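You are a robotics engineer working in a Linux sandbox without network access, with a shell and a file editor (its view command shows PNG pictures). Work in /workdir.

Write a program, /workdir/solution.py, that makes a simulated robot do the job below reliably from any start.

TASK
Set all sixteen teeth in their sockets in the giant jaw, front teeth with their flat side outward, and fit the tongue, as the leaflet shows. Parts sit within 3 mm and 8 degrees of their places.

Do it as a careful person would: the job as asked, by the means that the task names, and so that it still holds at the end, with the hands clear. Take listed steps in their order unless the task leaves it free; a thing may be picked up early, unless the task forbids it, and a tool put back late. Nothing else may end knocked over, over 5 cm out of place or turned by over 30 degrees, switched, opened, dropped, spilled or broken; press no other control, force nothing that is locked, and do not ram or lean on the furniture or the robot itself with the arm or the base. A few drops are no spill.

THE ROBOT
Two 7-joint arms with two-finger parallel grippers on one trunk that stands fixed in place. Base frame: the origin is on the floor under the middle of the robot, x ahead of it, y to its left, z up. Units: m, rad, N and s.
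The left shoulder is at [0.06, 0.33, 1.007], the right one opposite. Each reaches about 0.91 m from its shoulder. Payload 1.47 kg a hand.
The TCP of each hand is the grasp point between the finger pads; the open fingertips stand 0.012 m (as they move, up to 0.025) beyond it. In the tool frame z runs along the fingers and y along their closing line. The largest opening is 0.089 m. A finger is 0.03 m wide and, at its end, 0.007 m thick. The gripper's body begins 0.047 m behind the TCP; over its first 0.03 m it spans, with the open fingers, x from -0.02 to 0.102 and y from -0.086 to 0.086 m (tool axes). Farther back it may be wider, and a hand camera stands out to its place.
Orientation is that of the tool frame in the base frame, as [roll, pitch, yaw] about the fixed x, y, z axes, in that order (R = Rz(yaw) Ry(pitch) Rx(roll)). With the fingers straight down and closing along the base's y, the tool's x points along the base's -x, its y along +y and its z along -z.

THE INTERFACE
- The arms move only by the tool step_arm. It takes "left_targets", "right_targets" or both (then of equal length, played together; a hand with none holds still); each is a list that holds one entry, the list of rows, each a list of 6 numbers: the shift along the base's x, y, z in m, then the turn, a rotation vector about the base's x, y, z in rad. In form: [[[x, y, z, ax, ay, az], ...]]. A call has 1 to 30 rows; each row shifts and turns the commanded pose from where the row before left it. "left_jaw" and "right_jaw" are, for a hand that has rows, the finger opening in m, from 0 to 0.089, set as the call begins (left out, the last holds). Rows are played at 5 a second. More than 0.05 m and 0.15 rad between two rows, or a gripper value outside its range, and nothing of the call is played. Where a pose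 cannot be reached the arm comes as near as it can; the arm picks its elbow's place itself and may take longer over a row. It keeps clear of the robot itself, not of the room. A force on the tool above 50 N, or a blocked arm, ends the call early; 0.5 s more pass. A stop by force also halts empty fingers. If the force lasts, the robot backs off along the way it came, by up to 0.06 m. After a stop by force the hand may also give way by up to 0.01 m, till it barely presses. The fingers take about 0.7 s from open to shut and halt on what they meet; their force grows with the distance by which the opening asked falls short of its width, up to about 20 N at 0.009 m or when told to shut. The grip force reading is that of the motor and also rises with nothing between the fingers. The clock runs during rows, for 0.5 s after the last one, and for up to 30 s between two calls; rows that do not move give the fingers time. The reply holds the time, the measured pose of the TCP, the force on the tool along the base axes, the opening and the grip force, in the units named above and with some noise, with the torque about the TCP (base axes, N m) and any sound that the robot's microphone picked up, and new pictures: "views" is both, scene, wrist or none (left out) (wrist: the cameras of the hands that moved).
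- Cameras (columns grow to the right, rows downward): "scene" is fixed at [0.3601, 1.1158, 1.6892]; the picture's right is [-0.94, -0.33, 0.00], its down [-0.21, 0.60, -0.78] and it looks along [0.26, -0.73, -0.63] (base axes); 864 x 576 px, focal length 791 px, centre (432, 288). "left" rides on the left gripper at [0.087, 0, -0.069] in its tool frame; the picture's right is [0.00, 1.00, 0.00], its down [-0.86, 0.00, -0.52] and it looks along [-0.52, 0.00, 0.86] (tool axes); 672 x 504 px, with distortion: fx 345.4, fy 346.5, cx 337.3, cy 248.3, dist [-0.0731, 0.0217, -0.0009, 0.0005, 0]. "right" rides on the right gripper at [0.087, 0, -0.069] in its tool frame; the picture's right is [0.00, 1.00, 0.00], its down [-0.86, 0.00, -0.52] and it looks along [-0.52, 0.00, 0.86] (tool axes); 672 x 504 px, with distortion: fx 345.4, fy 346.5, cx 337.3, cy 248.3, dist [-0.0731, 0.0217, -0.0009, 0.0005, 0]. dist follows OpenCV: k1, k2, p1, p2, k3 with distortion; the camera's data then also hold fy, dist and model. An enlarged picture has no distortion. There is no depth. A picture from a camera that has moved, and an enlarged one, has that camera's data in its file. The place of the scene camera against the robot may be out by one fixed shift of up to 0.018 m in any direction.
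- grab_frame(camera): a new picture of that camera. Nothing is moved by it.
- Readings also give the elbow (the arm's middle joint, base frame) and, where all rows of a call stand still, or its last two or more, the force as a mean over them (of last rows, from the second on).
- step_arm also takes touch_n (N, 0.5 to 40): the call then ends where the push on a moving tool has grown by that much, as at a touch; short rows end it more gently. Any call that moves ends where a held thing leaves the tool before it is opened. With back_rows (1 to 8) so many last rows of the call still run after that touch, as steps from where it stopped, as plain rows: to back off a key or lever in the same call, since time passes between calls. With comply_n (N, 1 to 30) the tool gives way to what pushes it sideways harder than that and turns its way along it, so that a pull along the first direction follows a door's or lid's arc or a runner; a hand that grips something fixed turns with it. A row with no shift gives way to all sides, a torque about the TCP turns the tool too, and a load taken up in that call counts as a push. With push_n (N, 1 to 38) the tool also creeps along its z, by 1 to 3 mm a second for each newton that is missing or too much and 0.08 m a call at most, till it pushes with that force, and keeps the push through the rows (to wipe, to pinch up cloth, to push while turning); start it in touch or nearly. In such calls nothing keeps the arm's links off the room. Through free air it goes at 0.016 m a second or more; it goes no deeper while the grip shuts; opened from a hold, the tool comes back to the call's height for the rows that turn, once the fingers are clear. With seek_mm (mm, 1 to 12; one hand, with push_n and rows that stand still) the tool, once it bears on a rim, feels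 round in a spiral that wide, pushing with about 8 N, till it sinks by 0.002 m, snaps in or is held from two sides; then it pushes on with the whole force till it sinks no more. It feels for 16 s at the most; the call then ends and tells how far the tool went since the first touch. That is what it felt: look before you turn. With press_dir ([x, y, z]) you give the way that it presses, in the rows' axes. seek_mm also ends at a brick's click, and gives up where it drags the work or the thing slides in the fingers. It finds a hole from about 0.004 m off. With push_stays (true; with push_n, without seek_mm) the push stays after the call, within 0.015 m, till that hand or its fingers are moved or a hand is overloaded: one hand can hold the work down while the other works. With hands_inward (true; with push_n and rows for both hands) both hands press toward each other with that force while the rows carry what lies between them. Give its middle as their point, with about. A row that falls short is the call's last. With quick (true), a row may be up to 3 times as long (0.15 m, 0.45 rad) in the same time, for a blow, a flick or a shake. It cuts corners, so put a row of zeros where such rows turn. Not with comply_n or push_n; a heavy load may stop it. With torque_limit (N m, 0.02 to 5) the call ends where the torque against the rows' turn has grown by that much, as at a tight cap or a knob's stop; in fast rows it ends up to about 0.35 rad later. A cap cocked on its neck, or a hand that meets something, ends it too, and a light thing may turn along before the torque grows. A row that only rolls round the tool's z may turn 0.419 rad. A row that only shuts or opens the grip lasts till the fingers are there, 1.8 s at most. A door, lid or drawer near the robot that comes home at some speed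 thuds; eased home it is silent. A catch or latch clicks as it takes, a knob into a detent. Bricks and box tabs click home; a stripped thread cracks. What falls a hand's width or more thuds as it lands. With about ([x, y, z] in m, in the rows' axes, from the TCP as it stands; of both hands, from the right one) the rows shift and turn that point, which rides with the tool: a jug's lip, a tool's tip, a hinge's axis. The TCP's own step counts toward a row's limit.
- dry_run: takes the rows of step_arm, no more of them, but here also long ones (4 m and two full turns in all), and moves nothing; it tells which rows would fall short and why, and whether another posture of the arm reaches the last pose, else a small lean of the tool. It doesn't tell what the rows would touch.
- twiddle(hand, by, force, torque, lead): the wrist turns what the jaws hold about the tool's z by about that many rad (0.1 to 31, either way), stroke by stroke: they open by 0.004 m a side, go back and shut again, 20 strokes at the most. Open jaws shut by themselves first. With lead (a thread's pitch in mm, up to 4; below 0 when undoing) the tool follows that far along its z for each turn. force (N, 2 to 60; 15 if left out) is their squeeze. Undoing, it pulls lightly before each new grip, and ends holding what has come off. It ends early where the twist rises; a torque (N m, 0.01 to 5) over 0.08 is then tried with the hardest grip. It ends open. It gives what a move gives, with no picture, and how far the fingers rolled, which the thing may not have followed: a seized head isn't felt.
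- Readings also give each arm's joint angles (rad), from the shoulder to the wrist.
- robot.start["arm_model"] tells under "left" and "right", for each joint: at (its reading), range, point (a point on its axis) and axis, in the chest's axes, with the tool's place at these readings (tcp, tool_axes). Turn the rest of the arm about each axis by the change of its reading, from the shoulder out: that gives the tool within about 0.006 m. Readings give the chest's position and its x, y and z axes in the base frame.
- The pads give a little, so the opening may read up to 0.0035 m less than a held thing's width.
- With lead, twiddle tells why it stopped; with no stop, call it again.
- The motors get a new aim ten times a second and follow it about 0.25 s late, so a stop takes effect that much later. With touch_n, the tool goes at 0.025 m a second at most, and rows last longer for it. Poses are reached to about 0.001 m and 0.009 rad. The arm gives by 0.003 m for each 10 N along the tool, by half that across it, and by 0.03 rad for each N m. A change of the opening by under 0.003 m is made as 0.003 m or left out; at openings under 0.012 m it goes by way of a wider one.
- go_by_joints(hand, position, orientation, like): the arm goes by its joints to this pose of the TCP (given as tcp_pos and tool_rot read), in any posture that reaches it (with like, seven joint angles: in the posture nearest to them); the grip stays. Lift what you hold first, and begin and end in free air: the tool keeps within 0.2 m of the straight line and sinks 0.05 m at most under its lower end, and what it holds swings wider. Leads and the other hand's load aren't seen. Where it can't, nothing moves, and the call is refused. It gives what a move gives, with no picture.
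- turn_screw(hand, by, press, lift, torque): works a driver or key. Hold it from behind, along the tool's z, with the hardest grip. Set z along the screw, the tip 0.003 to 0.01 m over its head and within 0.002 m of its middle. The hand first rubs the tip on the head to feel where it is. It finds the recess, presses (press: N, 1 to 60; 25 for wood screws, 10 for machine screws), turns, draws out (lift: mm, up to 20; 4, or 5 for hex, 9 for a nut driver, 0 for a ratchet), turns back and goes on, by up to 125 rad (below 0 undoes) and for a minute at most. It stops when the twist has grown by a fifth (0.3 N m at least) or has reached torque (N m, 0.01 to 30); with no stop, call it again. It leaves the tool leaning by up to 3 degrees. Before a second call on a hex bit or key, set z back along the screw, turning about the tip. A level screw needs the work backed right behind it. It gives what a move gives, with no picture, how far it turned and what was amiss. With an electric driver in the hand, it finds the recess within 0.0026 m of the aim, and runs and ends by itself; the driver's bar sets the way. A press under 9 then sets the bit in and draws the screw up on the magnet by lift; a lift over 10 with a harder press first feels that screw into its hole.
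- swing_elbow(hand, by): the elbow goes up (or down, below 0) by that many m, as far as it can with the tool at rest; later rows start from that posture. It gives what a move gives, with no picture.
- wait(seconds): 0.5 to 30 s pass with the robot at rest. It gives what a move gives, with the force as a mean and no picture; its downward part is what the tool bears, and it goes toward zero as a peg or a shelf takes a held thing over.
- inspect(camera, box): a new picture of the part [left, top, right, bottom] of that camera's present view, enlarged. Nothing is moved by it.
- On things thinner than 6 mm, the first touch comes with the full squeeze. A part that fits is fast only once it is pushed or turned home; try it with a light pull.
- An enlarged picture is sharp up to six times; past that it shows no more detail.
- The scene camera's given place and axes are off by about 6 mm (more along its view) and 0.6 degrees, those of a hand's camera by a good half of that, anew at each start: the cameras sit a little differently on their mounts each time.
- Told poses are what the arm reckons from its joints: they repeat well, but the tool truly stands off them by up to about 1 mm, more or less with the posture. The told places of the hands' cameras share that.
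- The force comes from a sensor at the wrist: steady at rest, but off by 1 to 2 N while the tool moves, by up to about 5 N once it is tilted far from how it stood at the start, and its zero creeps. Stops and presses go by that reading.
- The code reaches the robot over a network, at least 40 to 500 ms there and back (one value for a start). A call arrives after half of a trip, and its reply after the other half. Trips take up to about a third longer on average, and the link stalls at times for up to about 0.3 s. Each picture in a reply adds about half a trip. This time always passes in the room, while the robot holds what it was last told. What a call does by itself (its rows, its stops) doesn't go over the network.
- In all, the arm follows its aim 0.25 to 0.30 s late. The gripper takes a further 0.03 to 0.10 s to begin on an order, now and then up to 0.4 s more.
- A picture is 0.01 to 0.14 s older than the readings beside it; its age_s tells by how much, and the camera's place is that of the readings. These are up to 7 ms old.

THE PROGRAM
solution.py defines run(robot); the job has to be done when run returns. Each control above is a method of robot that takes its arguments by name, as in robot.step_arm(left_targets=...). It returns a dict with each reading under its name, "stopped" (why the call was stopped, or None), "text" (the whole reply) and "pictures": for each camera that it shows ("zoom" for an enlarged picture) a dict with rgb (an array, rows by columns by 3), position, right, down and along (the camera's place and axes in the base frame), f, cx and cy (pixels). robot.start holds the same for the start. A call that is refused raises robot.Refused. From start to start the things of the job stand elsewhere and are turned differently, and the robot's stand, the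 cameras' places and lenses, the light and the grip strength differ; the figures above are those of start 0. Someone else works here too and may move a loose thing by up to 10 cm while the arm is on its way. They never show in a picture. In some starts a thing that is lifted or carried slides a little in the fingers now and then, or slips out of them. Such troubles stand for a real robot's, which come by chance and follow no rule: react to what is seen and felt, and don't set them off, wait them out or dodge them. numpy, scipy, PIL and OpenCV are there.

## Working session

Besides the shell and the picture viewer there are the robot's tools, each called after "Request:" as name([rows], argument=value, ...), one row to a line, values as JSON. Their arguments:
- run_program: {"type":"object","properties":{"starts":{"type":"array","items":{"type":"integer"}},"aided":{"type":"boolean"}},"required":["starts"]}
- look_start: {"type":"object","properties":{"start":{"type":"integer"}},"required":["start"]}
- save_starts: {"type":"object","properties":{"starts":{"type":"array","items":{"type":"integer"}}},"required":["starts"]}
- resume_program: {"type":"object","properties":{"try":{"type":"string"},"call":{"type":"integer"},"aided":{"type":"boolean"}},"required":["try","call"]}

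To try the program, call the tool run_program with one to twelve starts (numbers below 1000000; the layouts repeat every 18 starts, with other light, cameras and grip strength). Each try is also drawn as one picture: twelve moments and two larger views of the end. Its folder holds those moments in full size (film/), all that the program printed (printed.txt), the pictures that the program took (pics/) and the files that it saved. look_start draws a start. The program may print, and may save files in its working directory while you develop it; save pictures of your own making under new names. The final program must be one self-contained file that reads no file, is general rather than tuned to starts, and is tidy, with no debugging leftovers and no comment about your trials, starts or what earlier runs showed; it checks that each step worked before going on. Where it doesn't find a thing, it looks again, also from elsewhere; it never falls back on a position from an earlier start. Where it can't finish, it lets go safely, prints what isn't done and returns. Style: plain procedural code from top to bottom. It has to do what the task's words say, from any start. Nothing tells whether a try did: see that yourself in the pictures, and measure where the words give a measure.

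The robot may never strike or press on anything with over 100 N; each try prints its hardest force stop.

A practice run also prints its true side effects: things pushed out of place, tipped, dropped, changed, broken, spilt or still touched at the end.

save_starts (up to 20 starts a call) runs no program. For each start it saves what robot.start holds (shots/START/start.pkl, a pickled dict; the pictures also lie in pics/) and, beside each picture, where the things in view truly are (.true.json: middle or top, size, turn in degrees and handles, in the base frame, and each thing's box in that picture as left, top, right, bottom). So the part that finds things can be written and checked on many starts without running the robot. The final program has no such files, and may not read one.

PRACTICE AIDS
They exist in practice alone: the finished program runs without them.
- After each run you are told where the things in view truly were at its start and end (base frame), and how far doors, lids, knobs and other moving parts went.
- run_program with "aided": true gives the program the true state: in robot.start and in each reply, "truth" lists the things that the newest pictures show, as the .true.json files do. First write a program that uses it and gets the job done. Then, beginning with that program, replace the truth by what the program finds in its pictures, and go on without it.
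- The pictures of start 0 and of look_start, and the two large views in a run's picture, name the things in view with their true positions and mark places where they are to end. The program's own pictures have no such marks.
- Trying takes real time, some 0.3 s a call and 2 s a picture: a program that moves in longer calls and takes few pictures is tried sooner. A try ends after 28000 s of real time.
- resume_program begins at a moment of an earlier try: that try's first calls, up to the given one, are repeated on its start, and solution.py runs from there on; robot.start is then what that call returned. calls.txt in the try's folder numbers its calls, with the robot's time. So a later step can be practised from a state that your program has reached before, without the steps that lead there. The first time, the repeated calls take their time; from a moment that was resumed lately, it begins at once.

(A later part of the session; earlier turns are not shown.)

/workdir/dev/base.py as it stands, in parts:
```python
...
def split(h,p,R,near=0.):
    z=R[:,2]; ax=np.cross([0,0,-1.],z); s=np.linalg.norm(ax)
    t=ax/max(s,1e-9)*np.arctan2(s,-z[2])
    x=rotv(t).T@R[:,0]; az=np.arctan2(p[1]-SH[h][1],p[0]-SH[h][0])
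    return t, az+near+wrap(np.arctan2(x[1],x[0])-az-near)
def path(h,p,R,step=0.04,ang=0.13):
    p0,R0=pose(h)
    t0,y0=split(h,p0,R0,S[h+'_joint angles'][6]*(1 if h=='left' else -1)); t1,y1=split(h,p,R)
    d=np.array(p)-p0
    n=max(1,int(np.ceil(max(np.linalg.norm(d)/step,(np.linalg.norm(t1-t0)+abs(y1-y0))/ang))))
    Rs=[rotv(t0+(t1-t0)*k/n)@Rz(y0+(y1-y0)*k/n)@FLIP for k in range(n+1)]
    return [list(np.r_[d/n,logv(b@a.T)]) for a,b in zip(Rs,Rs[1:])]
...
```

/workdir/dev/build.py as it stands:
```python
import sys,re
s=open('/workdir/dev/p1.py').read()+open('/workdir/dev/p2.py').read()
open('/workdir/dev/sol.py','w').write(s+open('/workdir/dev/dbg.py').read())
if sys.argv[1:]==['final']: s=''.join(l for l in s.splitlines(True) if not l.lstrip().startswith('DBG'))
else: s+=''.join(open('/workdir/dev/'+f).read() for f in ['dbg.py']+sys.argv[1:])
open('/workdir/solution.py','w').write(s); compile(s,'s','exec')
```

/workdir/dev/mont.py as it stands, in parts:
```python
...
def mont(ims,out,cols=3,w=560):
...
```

```bash
cd /workdir; cat solution.py | sed -n 1170,1540p
```

```text
def sweep(job):
    """Views of the whole table, from other places each time."""
    views, shift = [], (0, 0.06, -0.06, 0.03, -0.03)[job.sweeps % 5]
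    job.sweeps += 1
    ys = np.linspace(-0.5, 0.1, 5) + shift
    for x, pitch, y in [(0.6, 43, y) for y in ys] + [(0.82, 31, y) for y in ys[::-1]]:
        eye = np.array([x - abs(shift) / 2, y, 1.07])
        goals = {hand: [eye_pose(job, hand, eye + aside * Y, pitch)] for hand, aside in (('right', 0), ('left', 0.55))}
        for hand in [] if views else HANDS[::-1]:
            fly(job, hand, goals[hand][0])
        move(job, goals, NARROW)
        views += [photo(job, hand) for hand in HANDS]
    return views


def look_around(job, point, size, turn=0):
    """Enlarged views of a point from three sides."""
    hand = min(HANDS, key=lambda h: norm(point - SHOULDER[h]))
    heading, views = bearing(hand, point), []
    eyes = carry(frame([0, 0, heading + turn], [*point[:2], 1.015]), [(-.05, .14, 0), (-.14, 0, 0), (-.05, -.14, 0)])
    eyes[:, 0] = np.minimum(eyes[:, 0], 0.83)
    for eye in min(eyes, eyes[::-1], key=lambda e: norm(e[0] - tool_of(job, hand)[:3, 3])):
        goal = eye_pose(job, hand, eye, 38)
        move(job, {hand: [goal]}) if views else travel(job, hand, goal, NARROW)
        views.append(photo(job, hand, point, size))
    return views


def circle_jaw(job, hand, jaw):
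    """Enlarged views of the jaw, with the camera turned a different way for each."""
    views, target = [], jaw[:3, 3] + [0, 0, 0.044]
    side, camera = 80 if hand == 'left' else -80, job.cameras[hand]['T']
    for distance, turn, least in ((0.24, side, 0), (0.2, 0, 31), (0.24, -side, 0), (0.3, 0, 60)):
        for lean in range(least, 70, 3):
            T = frame(bearing(hand, target) * Z) @ frame(-lean * DEG * Y) @ frame(turn * DEG * Z) @ FINGERS_DOWN
            T[:3, 3] = target - T[:3, :3] @ (camera[:3, 3] + distance * camera[:3, 2])
            if stretch(hand, T) < 0.63:
                travel(job, hand, T, NARROW)
                views.append(photo(job, hand, target, 0.22))
                break
    return views


# ---------------------------------------------------------------- knowing where things are

def look_closely(job, part):
    """Finds out anew what and where a loose part is. Returns the views, or None if it is not there."""
    names, size = (['tongue'], 0.13) if part['kind'] == 'tongue' else (TEETH, 0.085)
    views = []
    for turn in (0, 0.7):
        views += without(look_around(job, middle_of(part), size, turn), seated(job))
        found = identify(views, middle_of(part), names, job.surface, [part])
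        if found and found['score'] > 0.7:
            break
    if not found or found['score'] < 0.5 or any(overlap(found, p) for p in others(job, part)):
        job.parts = others(job, part)
        return None
    part.update(found)
    note_if_seated(job, part)
    return views


def first_look(job, views):
    """Finds the cameras' colours and the hands' errors by the table and the jaw. Returns the jaw's pose or None."""
    job.gains = {hand: white_balance([v for v in views if v['hand'] == hand]) for hand in HANDS}
    for v in views:
        v['gain'] = job.gains[v['hand']]
    jaw = find_jaw(views, ())
    if jaw is None:
        return None
    result = calibrate(circle_jaw(job, 'left', jaw) + circle_jaw(job, 'right', jaw), jaw)
    if result is None:
        return None
    jaw, job.errors = result
    for v in views:
        corrected(v, job.errors[v['hand']])
    return jaw


def survey(job):
    """Looks over the whole table and finds everything anew. False if the jaw is not to be found."""
    for _ in range(4):
        views = sweep(job)
        jaw = first_look(job, views) if job.jaw is None else find_jaw(views, filled(job))
        if jaw is not None:
            break
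    else:
        return False
    set_jaw(job, jaw)
    job.trays = find_trays(views)
    job.clutter, job.table = find_clutter(views, jaw, job.trays)
    job.surface = surface_map(fixed_solids(jaw, job.trays), job.clutter)
    job.parts = seated(job)
    for _ in range(2):    # a second search, with all known parts masked, finds those that lie up against others
        if sum(p['score'] > 0.6 for p in job.parts) < len(SOCKETS):
            job.parts += find_parts(without(views, job.parts), job.surface, job.table, job.parts)
    job.stale = False
    for part in [p for p in job.parts if p['socket'] is None and (p['score'] < 0.66 or tilt_of(p['T']) > 20 * DEG)]:
        look_closely(job, part)
    return True


def sits_home(job, views, part):
    """Whether the views show a seated part at the bottom of its socket."""
    kind, seat = KINDS[part['kind']], part['T']
    views = without(views, others(job, part))
    T, found = fit(views, seat, part_shapes(part['kind'], False), (3, 2, 1.5), (1.5, 1.5, 4, .5, .5, 4))
    shift = carry(inv(seat) @ T, [kind['middle']])[0] - kind['middle']
    return agreement(found) > 0.4 and norm(shift) < 2.2 * MM


def check_jaw(job):
    """Looks at the jaw from all sides and strikes off what does not sit as it should."""
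    views = sum((circle_jaw(job, hand, job.jaw) for hand in HANDS), [])
    jaw, found = fit(without(views, job.parts), job.jaw, jaw_shapes(filled(job)), (4, 2, 1.5), ON_TABLE)
    if agreement(found, MM) < 0.35:
        job.stale = True
        return
    set_jaw(job, jaw)
    for part in [p for p in seated(job) if not sits_home(job, views, p)]:
        part['socket'] = None
        look_closely(job, part)


# ---------------------------------------------------------------- picking and placing

def backed_off(tool, distance):
    """The tool pose drawn back as nearly straight up as the pads allow."""
    way = Z - tool[:3, 1] * tool[2, 1]
    return frame(at=way / norm(way) * distance) @ tool


def fail(job, hand, tool):
    """Notes a pose that did not work, so that the planner prefers others."""
    job.failures.append((hand, tool))


def hover_over(part, tool, width):
    """The tool pose drawn back till the fingers are well above the part."""
    depth = body_of(part)[:, 2].max() - carry(tool, finger_points(width))[:, 2].min()
    return backed_off(tool, max(HOVER, 1.2 * depth + 0.006))


def still_there(job, hand, part):
    """An enlarged view of the part, or None if it is no longer where it was."""
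    views = without([close_up(job, hand, part)], seated(job))
    seen = refine(views, part['kind'], part['T'], (2, 2, 2, 1.5, 1.5, 1.5))
    return views if seen['shows'] > 0.4 and norm(middle_of(seen) - middle_of(part)) < 0.004 else None


def pick(job, part, views, hand, grip, width):
    """Takes hold of the part and lifts it. False if that did not work."""
    goal = part['T'] @ grip
    latest = travel(job, hand, hover_over(part, goal, width), width + 2 * SLACK) and still_there(job, hand, part)
    if not latest:
        fail(job, hand, goal)
        return False
    part['T'] = refine(views + latest * 2, part['kind'], part['T'], (1, 1, 2, 2, 2, 1), (2, 1.5))['T']
    goal = part['T'] @ grip
    move(job, {hand: [hover_over(part, goal, width), goal]}, step=0.004, rest=0, touch_n=3)
    if close(tool_of(job, hand), goal, 3, 3):
        set_fingers(job, hand, 0)
        if -0.0035 < opening(job, hand) - width < 0.003:
            part.update(grip=inv(part['T']) @ tool_of(job, hand), width=opening(job, hand))
            job.carrying = hand, part
            if move(job, {hand: [raised(tool_of(job, hand), 0.03)]}, step=0.01, rest=0) or not holds(job, hand):
                return True
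        set_fingers(job, hand, width + 2 * SLACK)
        job.carrying = None
    fail(job, hand, goal)
    move(job, {hand: [backed_off(tool_of(job, hand), HOVER)]}, step=0.02, rest=0)
    return False


def push(job, hand, begin, end):
    """Sets the shut fingers down beside a part and shoves it along."""
    if not (travel(job, hand, raised(begin, 0.06), 0) and move(job, {hand: [begin]}, step=0.004, rest=0, touch_n=3)
            and move(job, {hand: [end]}, step=0.003, rest=0, touch_n=3)):
        fail(job, hand, begin)
    back = frame(at=(begin - end)[:3, 3] * 0.003 / apart(begin, end)[0]) @ tool_of(job, hand)
    move(job, {hand: [back, raised(back, HOVER)]}, step=0.01)
    job.stale = True


def holds(job, hand):
    return opening(job, hand) > 0.004


def see_grip(job, hand, part):
    """Measures how the part sits in the fingers now."""
    kind, tool = KINDS[part['kind']], tool_of(job, hand)
    inside = inv(part['grip'])
    view = photo(job, hand, carry(tool @ inside, [kind['middle'] * 0.8])[0], kind['field'])
    view['hidden'][:int(view['centre'][1] + 0.67 * view['f'])] = 0
    shapes = [(carry(inside, body), likeness, count) for body, _, count in part_shapes(part['kind'], True)]
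    T, _ = fit([view], tool, shapes, (2, 1.5, 1), (.7, .5, 1, .4, .7, .4), carry(inside, [kind['middle']])[0])
    part['grip'] = inv(T @ inside) @ tool
    part['T'] = tool @ inv(part['grip'])


def see_seat(job, hand, part, stop):
    """Measures anew where the jaw or the tray of this stop is. False if it has been moved away."""
    if stop['on'] == 'table':
        return True
    if stop['on'] == 'jaw':
        shapes = jaw_shapes(filled(job))
    else:
        empty = [hole for hole in HOLES if hole['on'] == stop['on'] and is_free(job, seat_of(job, hole), part)]
        shapes = tray_shapes(stop['on']) + [(rim_of(hole), darkness, 14) for hole in empty]
    views = without([photo(job, hand)], job.parts)
    T, found = fit(views, anchor(job, stop), shapes, (4, 3, 2, 1.5), (.01, .01, 2, 4, 4, .01))
    if agreement(found, MM) < 0.35:
        job.stale = True
        return False
    if stop['on'] == 'jaw':
        set_jaw(job, T)
    else:
        job.trays[stop['on']] = T
    return True


def goal_of(job, part, stop):
    """The tool pose at which the held part is let go at this stop."""
    return raised(seat_of(job, stop), stop['lift']) @ part['grip']


def replan(job, hand, part, barred):
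    """The best stop for the part as it is held now, or None."""
    clear_round(job, part)
    held = dict(T=part['grip'], width=part['width'], cost=np.inf)
    grips = {key: np.concatenate([[held[key]], values]) for key, values in grips_for(part).items()}
    start = np.full((2, len(grips['T'])), np.inf)
    start[HANDS.index(hand), 0] = 0
    return plan(job, part, grips, start, barred, 40)[0].get('stop')


def lower(job, hand, part, stop):
    """Lowers the held part into its stop, and feels to each side if it lands on the rim. True once it is in."""
    goal = goal_of(job, part, stop)
    along = np.cross(goal[:3, 1], Z)
    sides = np.array([along, np.cross(along, Z)]) / norm(along) * (0.002 if part['kind'] == 'tongue' else 0.004)
    for offset in ((0, 0), (1, 0), (-1, 0), (2, 0), (-2, 0), (0, .7), (0, -.7)):
        aim = frame(at=offset @ sides) @ goal
        move(job, {hand: [raised(aim, 0.034)]}, step=0.015, rest=0)
        move(job, {hand: [aim]}, step=0.004, rest=0, touch_n=3)
        short = (tool_of(job, hand) - aim)[2, 3]
        if not holds(job, hand):
            return False
        if short < max(0.006, stop.get('depth', 0.022) - stop['lift'] - 0.01):
            return True
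        move(job, {hand: [raised(aim, max(0.034, short + 0.005))]}, step=0.01, rest=0)
    return False


def place(job, hand, part, stop):
    """Takes the held part to its stop, or else to the next best, and lets go. Returns where it was left, or None."""
    barred = []
    while stop and abs(opening(job, hand) - part['width']) < 0.003:
        if (bring(job, hand, raised(goal_of(job, part, stop), 0.06)) and abs(opening(job, hand) - part['width']) < 0.003
                and see_seat(job, hand, part, stop)):
            see_grip(job, hand, part)
            if lower(job, hand, part, stop):
                let_go(job, hand)
                return stop
        if holds(job, hand):
            fail(job, hand, goal_of(job, part, stop))
            barred.append(stop['on'])
            stop = replan(job, hand, part, barred)
    set_down(job)
    return None


def let_go(job, hand):
    set_fingers(job, hand, min(opening(job, hand) + 2 * SLACK + MM, 0.089))
    job.carrying = None
    move(job, {hand: [backed_off(tool_of(job, hand), HOVER)]}, step=0.015)


def set_down(job):
    """Leaves what is still held on an open spot of the table, whichever way up."""
    (hand, part), job.carrying = job.carrying or (None, None), None
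    if hand is None or not holds(job, hand):
        return
    points, merit = open_spots(job, part)
    spot = points.reshape(-1, 2)[(merit - np.maximum(norm(points - SHOULDER[hand][:2], axis=-1) - 0.68, 0)).argmax()]
    goal = frame([0, 0, bearing(hand, spot)], [*spot, TABLE + 0.02]) @ FINGERS_DOWN @ frame([0, 25 * DEG, 0])
    bring(job, hand, above(goal))
    move(job, {hand: [goal]}, step=0.004, rest=0, touch_n=2)
    let_go(job, hand)


def shift_part(job, part):
    """Brings a loose part one move nearer to its socket. False if there is no such move."""
    name, expected = part['kind'], middle_of(part)
    views = look_closely(job, part)
    if views is None or norm(middle_of(part) - expected) > 0.012:
        job.stale = True
    if job.stale or part['kind'] != name or part['socket'] is not None:
        return True
    clear_round(job, part)
    grips = grips_for(part)
    best, onward = plan(job, part, grips, grip_costs(job, grips, part['T']) + grips['cost'])
    shove = best['cost'] > 40 and plan_push(job, part, grips, onward, best['cost'])
    if shove:
        push(job, *shove)
    if shove or 'stop' not in best:
        return bool(shove)
    hand = best['hand']
    if not pick(job, part, views, hand, best['grip'], best['width']):
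        return True
    stop = place(job, hand, part, best['stop'])
    if stop is None:
        job.stale = True
        return True
    part.update(T=seat_of(job, stop), socket=stop.get('socket'))
    if stop['on'] == 'jaw' and not sits_home(job, [close_up(job, hand, part)], part):
        part['socket'] = None
        if look_closely(job, part) is None:
            job.stale = True
    return True


def fit_all(job, name):
    """Fills the sockets of one kind, the handiest part first."""
    searches, stuck = 0, []
    for _ in range(10 + 2 * len(missing(job, name))):
        if not missing(job, name) or job.stale and not survey(job):
            return
        loose = [p for p in job.parts
                 if p['kind'] == name and p['socket'] is None and not any(overlap(p, s) for s in stuck)]
        if loose:
            part = min(loose, key=lambda p: (tilt_of(p['T']) > 20 * DEG, p['T'][0, 3]))
            stuck = [] if shift_part(job, part) else stuck + [part]
        elif searches == 2:
            return
        else:
            job.stale, searches, stuck = True, searches + 1, []


def assemble(job):
    """Fits the parts in the leaflet's order and checks them. True if all sit as they should."""
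    for name in KINDS:
        fit_all(job, name)
    if job.stale and not survey(job):
        return False
    check_jaw(job)
    return len(seated(job)) == len(SOCKETS) and not job.stale


def run(robot):
    """Does the job. While `job.stale` is set, what is known of the table has to be looked at anew."""
    job = SimpleNamespace(robot=robot, now=dict(robot.start), cameras={}, jaw=None, parts=[], failures=[], sweeps=0,
                          stale=True, carrying=None, errors={hand: np.zeros(9) for hand in HANDS},
                          gains={hand: np.ones(3, np.float32) for hand in HANDS})
    for hand in HANDS:
        view = make_view(robot.start['pictures'][hand], hand, tool_of(job, hand), 0.089, np.zeros(9), job.gains[hand])
        job.cameras[hand] = dict(view, T=inv(view['tool']) @ view['T'])
    for _ in range(3):
        try:
            if assemble(job):
                break
        except (robot.Refused, ValueError, IndexError, cv2.error) as trouble:
            print('A step went wrong:', trouble)
            set_down(job)
            job.stale = True
    for hand in HANDS:
        park(job, hand)
    left = [f'{len(missing(job, name))} x {name}' for name in KINDS if missing(job, name)]
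    print('Not fitted: ' + ', '.join(left) if left else 'All sixteen teeth and the tongue are in place.')
```

```bash
cd /workdir/dev; cat t23.py; ls ../runs | awk -F_ '{print $1}' | uniq -c
```

```text
from t19 import *
import time
np.set_printoptions(precision=1,linewidth=220)
OUT=[]
sol.DBG=lambda *a: OUT.append(a)
for d in sorted(sum((glob.glob(f'/workdir/runs/{a}*') for a in sys.argv[1:]),[])):
    run=d.split('/')[-1]
    try: V,Zs,jaw0=first(run)
    except Exception as e: print(run,'skip',e); continue
    t=time.time(); r=calibrate(Zs,jaw0); g,e=OUT[-1][1:]
    print(run[:3],run[9:],None if r is None else r[0][:3,3]*1e3,*g,'|',str(e).replace('  ',' '),'%.0fs'%(time.time()-t),flush=True)
      1 002
      1 003
      1 004
      1 005
      1 006
      3 007
      1 008
      1 009
     12 010
      1 011
      2 012
      4 013
      6 014
      1 015
      1 016
      1 017
      1 018
      6 019
      6 020
      6 021
      6 022
      6 023
      5 024
      4 025
      6 026
```

```bash
cd /workdir/dev; python build.py >/dev/null; timeout 560 python t23.py 019 020 021 022 2>&1 | cut -c1-230; python build.py final; ls ../runs/026_start100
```

```text
019 36 [724.8 124.  740. ] 0.3 0.3 0.3 0.3 0.3 0.3 0.3 0.3 | [ 0.1 -0.1 -0.4 2.1 -2.8 4.2 -0.4 0.6 0.3 -0.3 0.4 0.1 1.2 -4.8 -3.  0.4 -0.6 -0. ] 1s
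019 37 [739.6 230.3 740. ] 0.3 0.3 0.3 0.3 0.4 0.3 0.4 0.3 | [-0.2 0.3 0.  2.9 -2.  0.2 -0.3 -0.3 0.5 0.  0.1 -0.  3.7 -1.8 8.3 0.3 0.3 0.1] 1s
019 39 [740.4 180.1 740.1] 0.4 0.4 0.4 0.5 0.4 0.3 0.3 0.3 | [ 0. -0.4 0.2 -0.1 -2.4 2.2 -0.5 -0.3 0.2 0.2 0.2 0.1 1.6 -1.8 4.  0.5 0.3 0. ] 1s
019 40 [740.7 179.3 740.1] 0.3 0.3 0.3 0.3 0.3 0.3 0.3 0.3 | [ 0.3 0.1 0.1 1.3 -0.2 0.3 0.8 0.7 0.3 0.3 0.2 0.3 2.1 0.8 1.4 -0.8 -0.7 -0.7] 1s
019 45 [705.9  17.6 740. ] 0.3 0.3 0.3 0.3 0.3 0.3 0.3 0.3 | [-0.1 0.  0.1 -2.6 -2.7 -1.  1.  0.2 0.7 -0.2 0.3 -0.5 2.9 -0.4 -3.5 -1. -0.2 -0.7] 1s
019 47 [740.4 130.  740. ] 0.3 0.3 0.3 0.3 0.3 0.3 0.3 0.3 | [ 0.2 0.4 0.  1.3 4.2 -2.1 -0.4 0.4 0. -0.2 -0. -0. -1.5 -1.1 -6.9 0.4 -0.4 0.1] 1s
020 48 [739.9 128.8 740.1] 0.3 0.3 0.3 0.3 0.4 0.3 0.3 0.4 | [ 0. -0.3 0.4 0.9 -0.7 0.6 1. -0.6 0.3 -0.2 -0.1 0.1 1.9 -1.8 0.2 -1.  0.6 -0. ] 1s
020 49 [740.4 129.7 740. ] 0.3 0.3 0.3 0.3 0.3 0.3 0.3 0.3 | [-0.3 -0.2 -0.2 1.7 -1.3 -1.9 -0.  0.6 0.4 -0.4 0.1 0.3 -0.2 0.8 7.  0. -0.6 -0.4] 1s
020 50 [702.2  21.  740. ] 0.3 0.3 0.3 0.3 0.3 0.3 0.3 0.3 | [-0.1 0.2 0.3 -2.5 -2.5 -2.6 0.6 -0.5 0.8 -0.1 -0.1 -0.5 0.6 -2.5 2.5 -0.6 0.5 -1.3] 1s
020 51 [740.4  30.2 740. ] 0.3 0.3 0.4 0.4 0.3 0.3 0.3 0.4 | [-0.6 -0.1 0.4 1.3 1.1 -5.7 -0.  1.  0.1 -0.1 -0.1 0.1 0. -2.1 -4.3 0. -1. -0.2] 1s
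020 52 [739.5  81.  740.1] 0.3 0.3 0.3 0.3 0.3 0.3 0.3 0.4 | [-0.3 -0.4 -0.2 0.3 0.3 1.8 -0.4 0.4 -0.1 -0.4 -0.3 0. -3.9 -1.2 0.6 0.4 -0.4 -0.3] 1s
020 54 [723.6 123.8 740. ] 0.3 0.4 0.3 0.3 0.4 0.5 0.4 0.3 | [-0.5 -0.2 -0. -3.1 2.7 4.9 0.2 -0.5 0.6 -0.  0.2 0.1 1.6 -1.6 2.7 -0.2 0.5 -0.3] 1s
021 66 [740.  130.9 740. ] 0.3 0.3 0.3 0.3 0.3 0.3 0.3 0.3 | [-0.1 -0.7 0.1 0. -1.1 -1.9 -0.7 -0. -0.3 0. -0.2 0.  0.4 0.3 -4.2 0.7 0.  0. ] 1s
021 67 [739.3 130.8 739.9] 0.4 0.3 0.3 0.3 0.3 0.3 0.3 0.3 | [-0.  0.1 -0.1 1.8 2.6 -0.5 -0.1 -0.6 0.6 -0.2 0.1 -0.1 -1.5 -1.7 -0.5 0.1 0.6 -0.3] 1s
021 71 [721.4  27.7 739.9] 0.3 0.3 0.3 0.3 0.3 0.3 0.3 0.3 | [ 0.  0.2 0.4 2.5 -0.6 -6.6 0.7 1.  1.1 0.1 -0. -0.4 0.1 -0.2 -3.7 -0.7 -1. -0.5] 1s
021 72 [724.6 124.9 740. ] 0.3 0.3 0.3 0.3 0.3 0.3 0.3 0.3 | [-0.1 -0.2 -0.2 -1.8 2.6 -0.5 -0.6 0.2 -0.3 -0.4 -0.3 0.1 0.9 -4.6 3.6 0.6 -0.2 -0.1] 1s
021 73 [740.1 231.3 740.1] 0.3 0.3 0.3 0.4 0.3 0.3 0.4 0.3 | [-0.  0.3 0.1 -0.3 2.4 1.5 -0.9 1.  0.3 -0.1 -0.2 -0.  1.8 1.8 -4.8 0.9 -1. -0.7] 1s
021 76 [740.4 180.2 740.1] 0.3 0.3 0.3 0.4 0.3 0.3 0.3 0.3 | [-0.1 -0.1 -0.3 -0.4 2.4 3.3 0.2 -0.1 0. -0.2 -0.2 0.2 -1.8 0.5 -0.4 -0.2 0.1 -0.2] 1s
022 57 [739.3 179.8 740.1] 0.3 0.3 0.3 0.3 0.3 0.3 0.3 0.3 | [ 0.1 0.2 -0.1 0.2 -1.9 6.3 0.3 0.4 0.3 -0.6 0.3 0.  0.5 -2.4 0. -0.3 -0.4 -0.7] 1s
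022 61 [733.2  74.3 739.9] 0.4 0.3 0.4 0.3 0.3 0.3 0.3 0.3 | [ 0.5 0.1 0.1 2.8 -3.4 6.9 -0.2 0.  1.1 -0.3 -0.  0.1 -1.8 -3.8 -5.  0.2 -0. -0.8] 1s
022 64 [726.6 125.2 740. ] 0.3 0.3 0.3 0.3 0.3 0.3 0.3 0.3 | [ 0.3 -0.3 -0.1 -0.8 2. -6.1 -0. -0.  0.5 -0.5 -0.1 -0. -0.8 -0.3 4.  0.  0. -0.7] 1s
022 68 [702.4  19.2 740. ] 0.3 0.3 0.3 0.3 0.3 0.3 0.3 0.3 | [-0.1 0.1 0.2 1.9 -1.3 -1.  0.9 0.1 0.4 -0.1 0. -0. -2.9 -3.3 2.2 -0.9 -0.1 -0.5] 1s
022 69 [739.2  30.6 740. ] 0.3 0.3 0.4 0.3 0.3 0.3 0.3 0.3 | [-0.1 0.2 -0.3 -0.8 -3. -3.7 0.2 -0.7 0.9 0.1 -0.5 -0.2 -0.6 1.9 3.8 -0.2 0.7 -0.6] 1s
022 70 [740.1  80.3 740. ] 0.3 0.3 0.3 0.3 0.3 0.3 0.3 0.3 | [-0.  0.1 0.1 1.1 2.4 1.9 -0.2 0.8 1. -0.2 -0.1 -0.4 -0.  2.3 -0.3 0.2 -0.8 0.2] 1s
calls.txt
film
film.png
pics
printed.txt
solution.py
```

Request:
run_program(starts=[105,106,107,108,109,110])

```text
start 105: the program ran to its end; ended at 725 s after 494 calls; force stops 0; side effects: none; picture: runs/027_start105/film.png
truly, at the start (base frame, m): giant jaw middle [0.74, 0.03, 0.762], turned -90.0 degrees; incisor tooth middle [0.649, 0.307, 0.772], turned -88.0 degrees; incisor tooth middle [0.711, 0.254, 0.772], turned -88.0 degrees; incisor tooth middle [0.623, -0.11, 0.767], turned -148.0 degrees; incisor tooth middle [0.72, -0.142, 0.772], turned -90.0 degrees; canine tooth middle [0.78, 0.384, 0.774], turned -73.0 degrees; canine tooth middle [0.66, -0.307, 0.774], turned -90.0 degrees; premolar tooth middle [0.651, 0.252, 0.77], turned -88.0 degrees; premolar tooth middle [0.713, 0.199, 0.77], turned -88.0 degrees; premolar tooth middle [0.668, -0.107, 0.765], turned 82.0 degrees; premolar tooth middle [0.76, -0.201, 0.765], turned 88.0 degrees; molar tooth middle [0.648, 0.362, 0.769], turned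 -88.0 degrees; molar tooth middle [0.653, 0.197, 0.769], turned -88.0 degrees; molar tooth middle [0.709, 0.309, 0.769], turned -88.0 degrees; molar tooth middle [0.66, -0.197, 0.769], turned -90.0 degrees; molar tooth middle [0.72, -0.252, 0.769], turned -90.0 degrees
truly, at the end (base frame, m): giant jaw middle [0.74, 0.03, 0.762], turned -90.0 degrees; incisor tooth middle [0.667, 0.005, 0.786], turned -53.0 degrees; incisor tooth middle [0.659, 0.039, 0.786], turned -104.0 degrees; incisor tooth middle [0.659, 0.021, 0.786], turned -76.0 degrees; incisor tooth middle [0.667, 0.056, 0.786], turned -127.0 degrees; canine tooth middle [0.682, 0.07, 0.789], turned -142.0 degrees; canine tooth middle [0.682, -0.01, 0.789], turned -37.0 degrees; premolar tooth middle [0.701, 0.082, 0.784], turned 29.0 degrees; premolar tooth middle [0.723, 0.092, 0.784], turned 22.0 degrees; premolar tooth middle [0.702, -0.023, 0.784], turned -28.0 degrees; premolar tooth middle [0.723, -0.032, 0.784], turned -21.0 degrees; molar tooth middle [0.751, 0.1, 0.783], turned -166.0 degrees; molar tooth middle [0.786, 0.107, 0.783], turned 8.0 degrees; molar tooth middle [0.821, 0.111, 0.783], turned 2.0 degrees; molar tooth middle [0.751, -0.041, 0.783], turned 166.0 degrees; molar tooth middle [0.821, -0.05, 0.783], turned 178.0 degrees
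All sixteen teeth and the tongue are in place.

start 106: the program ran to its end; ended at 706 s after 473 calls; force stops 0; side effects: none; picture: runs/027_start106/film.png
truly, at the start (base frame, m): giant jaw middle [0.74, 0.08, 0.762], turned -90.0 degrees; incisor tooth middle [0.794, 0.417, 0.772], turned 142.0 degrees; incisor tooth middle [0.704, 0.308, 0.772], turned -90.0 degrees; incisor tooth middle [0.632, -0.202, 0.772], turned -92.0 degrees; incisor tooth middle [0.697, -0.095, 0.772], turned -92.0 degrees; canine tooth middle [0.704, 0.418, 0.774], turned -90.0 degrees; canine tooth middle [0.63, -0.257, 0.774], turned -92.0 degrees; premolar tooth middle [0.644, 0.307, 0.77], turned -90.0 degrees; premolar tooth middle [0.704, 0.253, 0.77], turned -90.0 degrees; premolar tooth middle [0.637, -0.092, 0.77], turned -92.0 degrees; premolar tooth middle [0.694, -0.15, 0.77], turned -92.0 degrees; molar tooth middle [0.644, 0.418, 0.769], turned -90.0 degrees; molar tooth middle [0.644, 0.253, 0.769], turned -90.0 degrees; molar tooth middle [0.704, 0.363, 0.769], turned -90.0 degrees; molar tooth middle [0.635, -0.147, 0.769], turned -92.0 degrees; molar tooth middle [0.692, -0.204, 0.769], turned -92.0 degrees
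truly, at the end (base frame, m): giant jaw middle [0.74, 0.08, 0.762], turned -90.0 degrees; incisor tooth middle [0.667, 0.106, 0.786], turned -127.0 degrees; incisor tooth middle [0.667, 0.054, 0.786], turned -53.0 degrees; incisor tooth middle [0.659, 0.071, 0.786], turned -76.0 degrees; incisor tooth middle [0.659, 0.089, 0.786], turned -104.0 degrees; canine tooth middle [0.682, 0.04, 0.789], turned -38.0 degrees; canine tooth middle [0.682, 0.12, 0.789], turned -142.0 degrees; premolar tooth middle [0.701, 0.133, 0.784], turned 28.0 degrees; premolar tooth middle [0.723, 0.142, 0.784], turned 21.0 degrees; premolar tooth middle [0.701, 0.028, 0.784], turned -28.0 degrees; premolar tooth middle [0.723, 0.018, 0.784], turned 159.0 degrees; molar tooth middle [0.751, 0.009, 0.783], turned 166.0 degrees; molar tooth middle [0.785, 0.157, 0.783], turned 8.0 degrees; molar tooth middle [0.82, 0.161, 0.783], turned -178.0 degrees; molar tooth middle [0.751, 0.151, 0.783], turned 14.0 degrees; molar tooth middle [0.821, 0.0, 0.783], turned 178.0 degrees
All sixteen teeth and the tongue are in place.

start 107: the program ran to its end; ended at 867 s after 500 calls; force stops 0; side effects: none; picture: runs/027_start107/film.png
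truly, at the start (base frame, m): giant jaw middle [0.722, 0.028, 0.762], turned -91.0 degrees; incisor tooth middle [0.644, 0.313, 0.772], turned -90.0 degrees; incisor tooth middle [0.704, 0.258, 0.772], turned -90.0 degrees; incisor tooth middle [0.664, -0.259, 0.772], turned -87.0 degrees; incisor tooth middle [0.76, -0.208, 0.767], turned -159.0 degrees; canine tooth middle [0.704, 0.368, 0.774], turned -90.0 degrees; canine tooth middle [0.667, -0.314, 0.774], turned -87.0 degrees; premolar tooth middle [0.644, 0.257, 0.77], turned -90.0 degrees; premolar tooth middle [0.704, 0.203, 0.77], turned -90.0 degrees; premolar tooth middle [0.658, -0.15, 0.77], turned -87.0 degrees; premolar tooth middle [0.721, -0.201, 0.77], turned -87.0 degrees; molar tooth middle [0.644, 0.368, 0.769], turned -90.0 degrees; molar tooth middle [0.644, 0.203, 0.769], turned -90.0 degrees; molar tooth middle [0.823, 0.409, 0.754], turned 29.0 degrees; molar tooth middle [0.661, -0.205, 0.769], turned -87.0 degrees; molar tooth middle [0.724, -0.256, 0.769], turned -87.0 degrees
truly, at the end (base frame, m): giant jaw middle [0.722, 0.028, 0.762], turned -91.0 degrees; incisor tooth middle [0.641, 0.02, 0.786], turned -77.0 degrees; incisor tooth middle [0.641, 0.039, 0.786], turned -105.0 degrees; incisor tooth middle [0.648, 0.004, 0.786], turned -54.0 degrees; incisor tooth middle [0.649, 0.054, 0.786], turned -128.0 degrees; canine tooth middle [0.665, 0.069, 0.789], turned -143.0 degrees; canine tooth middle [0.663, -0.011, 0.789], turned -39.0 degrees; premolar tooth middle [0.684, 0.081, 0.784], turned 27.0 degrees; premolar tooth middle [0.705, 0.091, 0.784], turned 20.0 degrees; premolar tooth middle [0.682, -0.024, 0.784], turned 151.0 degrees; premolar tooth middle [0.703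, -0.034, 0.784], turned 159.0 degrees; molar tooth middle [0.769, 0.105, 0.783], turned -173.0 degrees; molar tooth middle [0.734, 0.098, 0.783], turned 13.0 degrees; molar tooth middle [0.804, 0.107, 0.783], turned 2.0 degrees; molar tooth middle [0.732, -0.043, 0.783], turned 165.0 degrees; molar tooth middle [0.766, -0.05, 0.783], turned 171.0 degrees
All sixteen teeth and the tongue are in place.

start 108: the program ran to its end; ended at 886 s after 579 calls; force stops 0; side effects: none; picture: runs/027_start108/film.png
truly, at the start (base frame, m): giant jaw middle [0.725, 0.124, 0.762], turned -93.0 degrees; incisor tooth middle [0.644, 0.413, 0.772], turned -90.0 degrees; incisor tooth middle [0.704, 0.358, 0.772], turned -90.0 degrees; incisor tooth middle [0.691, -0.164, 0.772], turned -85.0 degrees; incisor tooth middle [0.654, -0.187, 0.767], turned 103.0 degrees; canine tooth middle [0.704, 0.468, 0.774], turned -90.0 degrees; canine tooth middle [0.697, -0.219, 0.774], turned -85.0 degrees; premolar tooth middle [0.644, 0.357, 0.77], turned -90.0 degrees; premolar tooth middle [0.704, 0.303, 0.77], turned -90.0 degrees; premolar tooth middle [0.681, -0.055, 0.77], turned -85.0 degrees; premolar tooth middle [0.746, -0.104, 0.77], turned -85.0 degrees; molar tooth middle [0.644, 0.467, 0.769], turned -90.0 degrees; molar tooth middle [0.885, 0.499, 0.764], turned -21.0 degrees; molar tooth middle [0.704, 0.413, 0.769], turned -90.0 degrees; molar tooth middle [0.686, -0.11, 0.769], turned -85.0 degrees; molar tooth middle [0.751, -0.159, 0.769], turned -85.0 degrees
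truly, at the end (base frame, m): giant jaw middle [0.725, 0.124, 0.762], turned -93.0 degrees; incisor tooth middle [0.644, 0.137, 0.786], turned -106.0 degrees; incisor tooth middle [0.651, 0.102, 0.786], turned -56.0 degrees; incisor tooth middle [0.643, 0.118, 0.786], turned -78.0 degrees; incisor tooth middle [0.654, 0.153, 0.786], turned -129.0 degrees; canine tooth middle [0.665, 0.087, 0.789], turned -41.0 degrees; canine tooth middle [0.669, 0.167, 0.789], turned -145.0 degrees; premolar tooth middle [0.688, 0.178, 0.784], turned -156.0 degrees; premolar tooth middle [0.711, 0.187, 0.784], turned 18.0 degrees; premolar tooth middle [0.684, 0.074, 0.784], turned -30.0 degrees; premolar tooth middle [0.705, 0.063, 0.784], turned 157.0 degrees; molar tooth middle [0.739, 0.195, 0.783], turned -168.0 degrees; molar tooth middle [0.802, 0.04, 0.783], turned -5.0 degrees; molar tooth middle [0.732, 0.053, 0.783], turned 163.0 degrees; molar tooth middle [0.774, 0.199, 0.783], turned 5.0 degrees; molar tooth middle [0.767, 0.045, 0.783], turned 170.0 degrees
All sixteen teeth and the tongue are in place.

start 109: the program ran to its end; ended at 1287 s after 765 calls; force stops 0; side effects: none; picture: runs/027_start109/film.png
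truly, at the start (base frame, m): giant jaw middle [0.74, 0.23, 0.762], turned -90.0 degrees; incisor tooth middle [0.644, 0.513, 0.772], turned -90.0 degrees; incisor tooth middle [0.753, 0.587, 0.772], turned 78.0 degrees; incisor tooth middle [0.62, -0.058, 0.767], turned 139.0 degrees; incisor tooth middle [0.62, 0.093, 0.767], turned 103.0 degrees; canine tooth middle [0.704, 0.568, 0.774], turned -90.0 degrees; canine tooth middle [0.664, -0.11, 0.774], turned -90.0 degrees; premolar tooth middle [0.644, 0.457, 0.77], turned -90.0 degrees; premolar tooth middle [0.704, 0.403, 0.77], turned -90.0 degrees; premolar tooth middle [0.665, 0.055, 0.77], turned -90.0 degrees; premolar tooth middle [0.726, 0.094, 0.751], turned -101.0 degrees; molar tooth middle [0.644, 0.568, 0.769], turned -90.0 degrees; molar tooth middle [0.644, 0.403, 0.769], turned -90.0 degrees; molar tooth middle [0.704, 0.513, 0.769], turned -90.0 degrees; molar tooth middle [0.665, 0.0, 0.769], turned -90.0 degrees; molar tooth middle [0.724, -0.055, 0.769], turned -90.0 degrees
truly, at the end (base frame, m): giant jaw middle [0.74, 0.23, 0.762], turned -90.0 degrees; incisor tooth middle [0.66, 0.221, 0.786], turned -75.0 degrees; incisor tooth middle [0.667, 0.205, 0.786], turned -53.0 degrees; incisor tooth middle [0.659, 0.239, 0.786], turned -104.0 degrees; incisor tooth middle [0.667, 0.256, 0.786], turned -127.0 degrees; canine tooth middle [0.682, 0.27, 0.789], turned -142.0 degrees; canine tooth middle [0.682, 0.19, 0.789], turned -38.0 degrees; premolar tooth middle [0.701, 0.177, 0.784], turned 151.0 degrees; premolar tooth middle [0.723, 0.292, 0.784], turned -159.0 degrees; premolar tooth middle [0.702, 0.283, 0.784], turned 28.0 degrees; premolar tooth middle [0.723, 0.168, 0.784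], turned 160.0 degrees; molar tooth middle [0.751, 0.159, 0.783], turned 166.0 degrees; molar tooth middle [0.751, 0.3, 0.783], turned -166.0 degrees; molar tooth middle [0.786, 0.153, 0.783], turned 172.0 degrees; molar tooth middle [0.786, 0.307, 0.783], turned 8.0 degrees; molar tooth middle [0.821, 0.15, 0.783], turned -3.0 degrees
All sixteen teeth and the tongue are in place.

start 110: the program ran to its end; ended at 897 s after 531 calls; force stops 0; side effects: none; picture: runs/027_start110/film.png
truly, at the start (base frame, m): giant jaw middle [0.74, 0.13, 0.762], turned -90.0 degrees; incisor tooth middle [0.604, 0.441, 0.767], turned 148.0 degrees; incisor tooth middle [0.784, 0.458, 0.772], turned 134.0 degrees; incisor tooth middle [0.76, -0.052, 0.767], turned -73.0 degrees; incisor tooth middle [0.72, -0.042, 0.772], turned -90.0 degrees; canine tooth middle [0.704, 0.468, 0.774], turned -90.0 degrees; canine tooth middle [0.66, -0.207, 0.774], turned -90.0 degrees; premolar tooth middle [0.644, 0.357, 0.77], turned -90.0 degrees; premolar tooth middle [0.704, 0.303, 0.77], turned -90.0 degrees; premolar tooth middle [0.66, -0.043, 0.77], turned -90.0 degrees; premolar tooth middle [0.72, -0.098, 0.77], turned -90.0 degrees; molar tooth middle [0.644, 0.468, 0.769], turned -90.0 degrees; molar tooth middle [0.644, 0.303, 0.769], turned -90.0 degrees; molar tooth middle [0.704, 0.413, 0.769], turned -90.0 degrees; molar tooth middle [0.66, -0.097, 0.769], turned -90.0 degrees; molar tooth middle [0.72, -0.152, 0.769], turned -90.0 degrees
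truly, at the end (base frame, m): giant jaw middle [0.74, 0.13, 0.762], turned -90.0 degrees; incisor tooth middle [0.659, 0.14, 0.786], turned -104.0 degrees; incisor tooth middle [0.667, 0.105, 0.786], turned -53.0 degrees; incisor tooth middle [0.659, 0.121, 0.786], turned -76.0 degrees; incisor tooth middle [0.667, 0.155, 0.786], turned -127.0 degrees; canine tooth middle [0.682, 0.09, 0.789], turned -37.0 degrees; canine tooth middle [0.682, 0.17, 0.789], turned -142.0 degrees; premolar tooth middle [0.701, 0.183, 0.784], turned -152.0 degrees; premolar tooth middle [0.723, 0.191, 0.784], turned 21.0 degrees; premolar tooth middle [0.701, 0.077, 0.784], turned -28.0 degrees; premolar tooth middle [0.723, 0.068, 0.784], turned 159.0 degrees; molar tooth middle [0.786, 0.207, 0.783], turned -172.0 degrees; molar tooth middle [0.751, 0.201, 0.783], turned 14.0 degrees; molar tooth middle [0.821, 0.21, 0.783], turned -178.0 degrees; molar tooth middle [0.751, 0.06, 0.783], turned -14.0 degrees; molar tooth middle [0.786, 0.053, 0.783], turned 172.0 degrees
All sixteen teeth and the tongue are in place.
```

```bash
cd /workdir; ls runs/027_start105 runs/027_start105/film; cmp solution.py runs/027_start105/solution.py && echo same; cat dev/mont.py | head -30
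```

```text
runs/027_start105:
calls.txt
film
film.png
pics
printed.txt
solution.py

runs/027_start105/film:
00_0s.png
01_38s.png
02_63s.png
03_98s.png
04_128s.png
05_179s.png
06_224s.png
07_310s.png
08_385s.png
09_529s.png
10_621s.png
11_725s.png
same
import sys,cv2,numpy as np
def mont(ims,out,cols=3,w=560):
    g=[]
    for im in ims:
        if isinstance(im,str): im=cv2.imread(im)
        g.append(cv2.resize(im,(w,int(round(im.shape[0]*w/im.shape[1]))),interpolation=cv2.INTER_AREA if im.shape[1]>w else cv2.INTER_CUBIC))
    H=max(i.shape[0] for i in g)
    g=[np.pad(i,((0,H-i.shape[0]),(0,0),(0,0))) for i in g]
    while len(g)%cols: g.append(np.zeros_like(g[0]))
    cv2.imwrite(out,np.vstack([np.hstack(g[i:i+cols]) for i in range(0,len(g),cols)]))
if __name__=='__main__':
    mont(sys.argv[4:],sys.argv[1],int(sys.argv[2]),int(sys.argv[3]))
```

View /workdir/runs/027_start105/film.png

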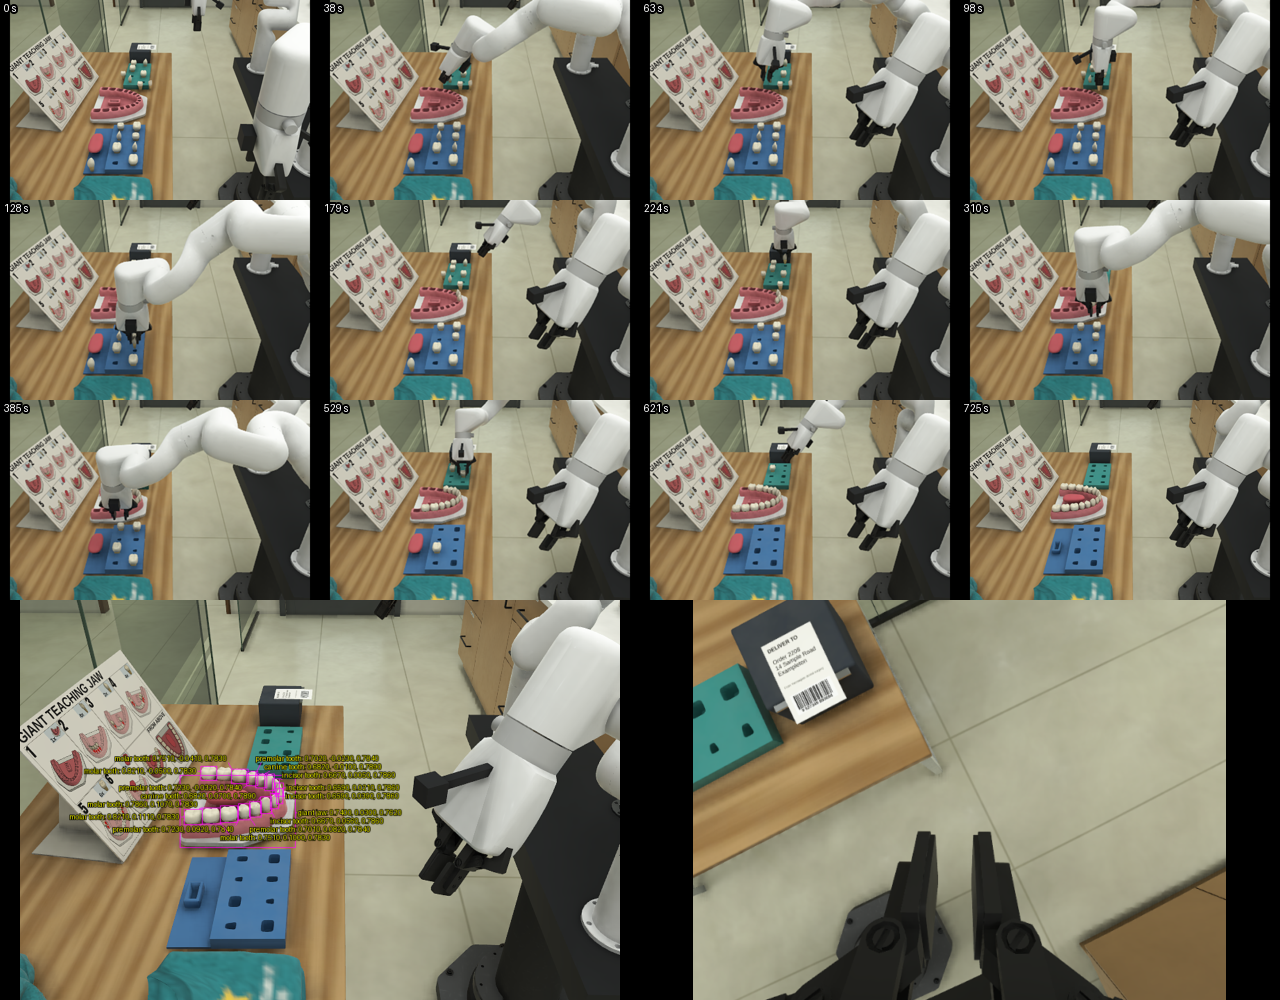

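```bash
cd /workdir; ls runs/027_start105/pics | tail -12; ls runs/027_start105/pics | wc -l
cat > dev/endv.py <<'E'
import sys,glob
sys.path.insert(0,'/workdir/dev')
from mont import mont
import cv2
ims=[]
for d in sorted(glob.glob(f'/workdir/runs/{sys.argv[1]}_*')):
    z=sorted(glob.glob(d+'/pics/*zoom*.png'))
    for f in (z[-7],z[-3],z[-1]):
        im=cv2.imread(f); cv2.putText(im,d.split('start')[-1],(10,50),0,1.6,(0,255,255),3); ims.append(im)
mont(ims,f'/workdir/dev/end_{sys.argv[1]}.png',int(sys.argv[2]) if len(sys.argv)>2 else 3,int(sys.argv[3]) if len(sys.argv)>3 else 420)
E
python dev/endv.py 027 3 420
```

```text
527_zoom.json
527_zoom.png
530_zoom.json
530_zoom.png
534_zoom.json
534_zoom.png
537_zoom.json
537_zoom.png
541_zoom.json
541_zoom.png
544_zoom.json
544_zoom.png
328
```

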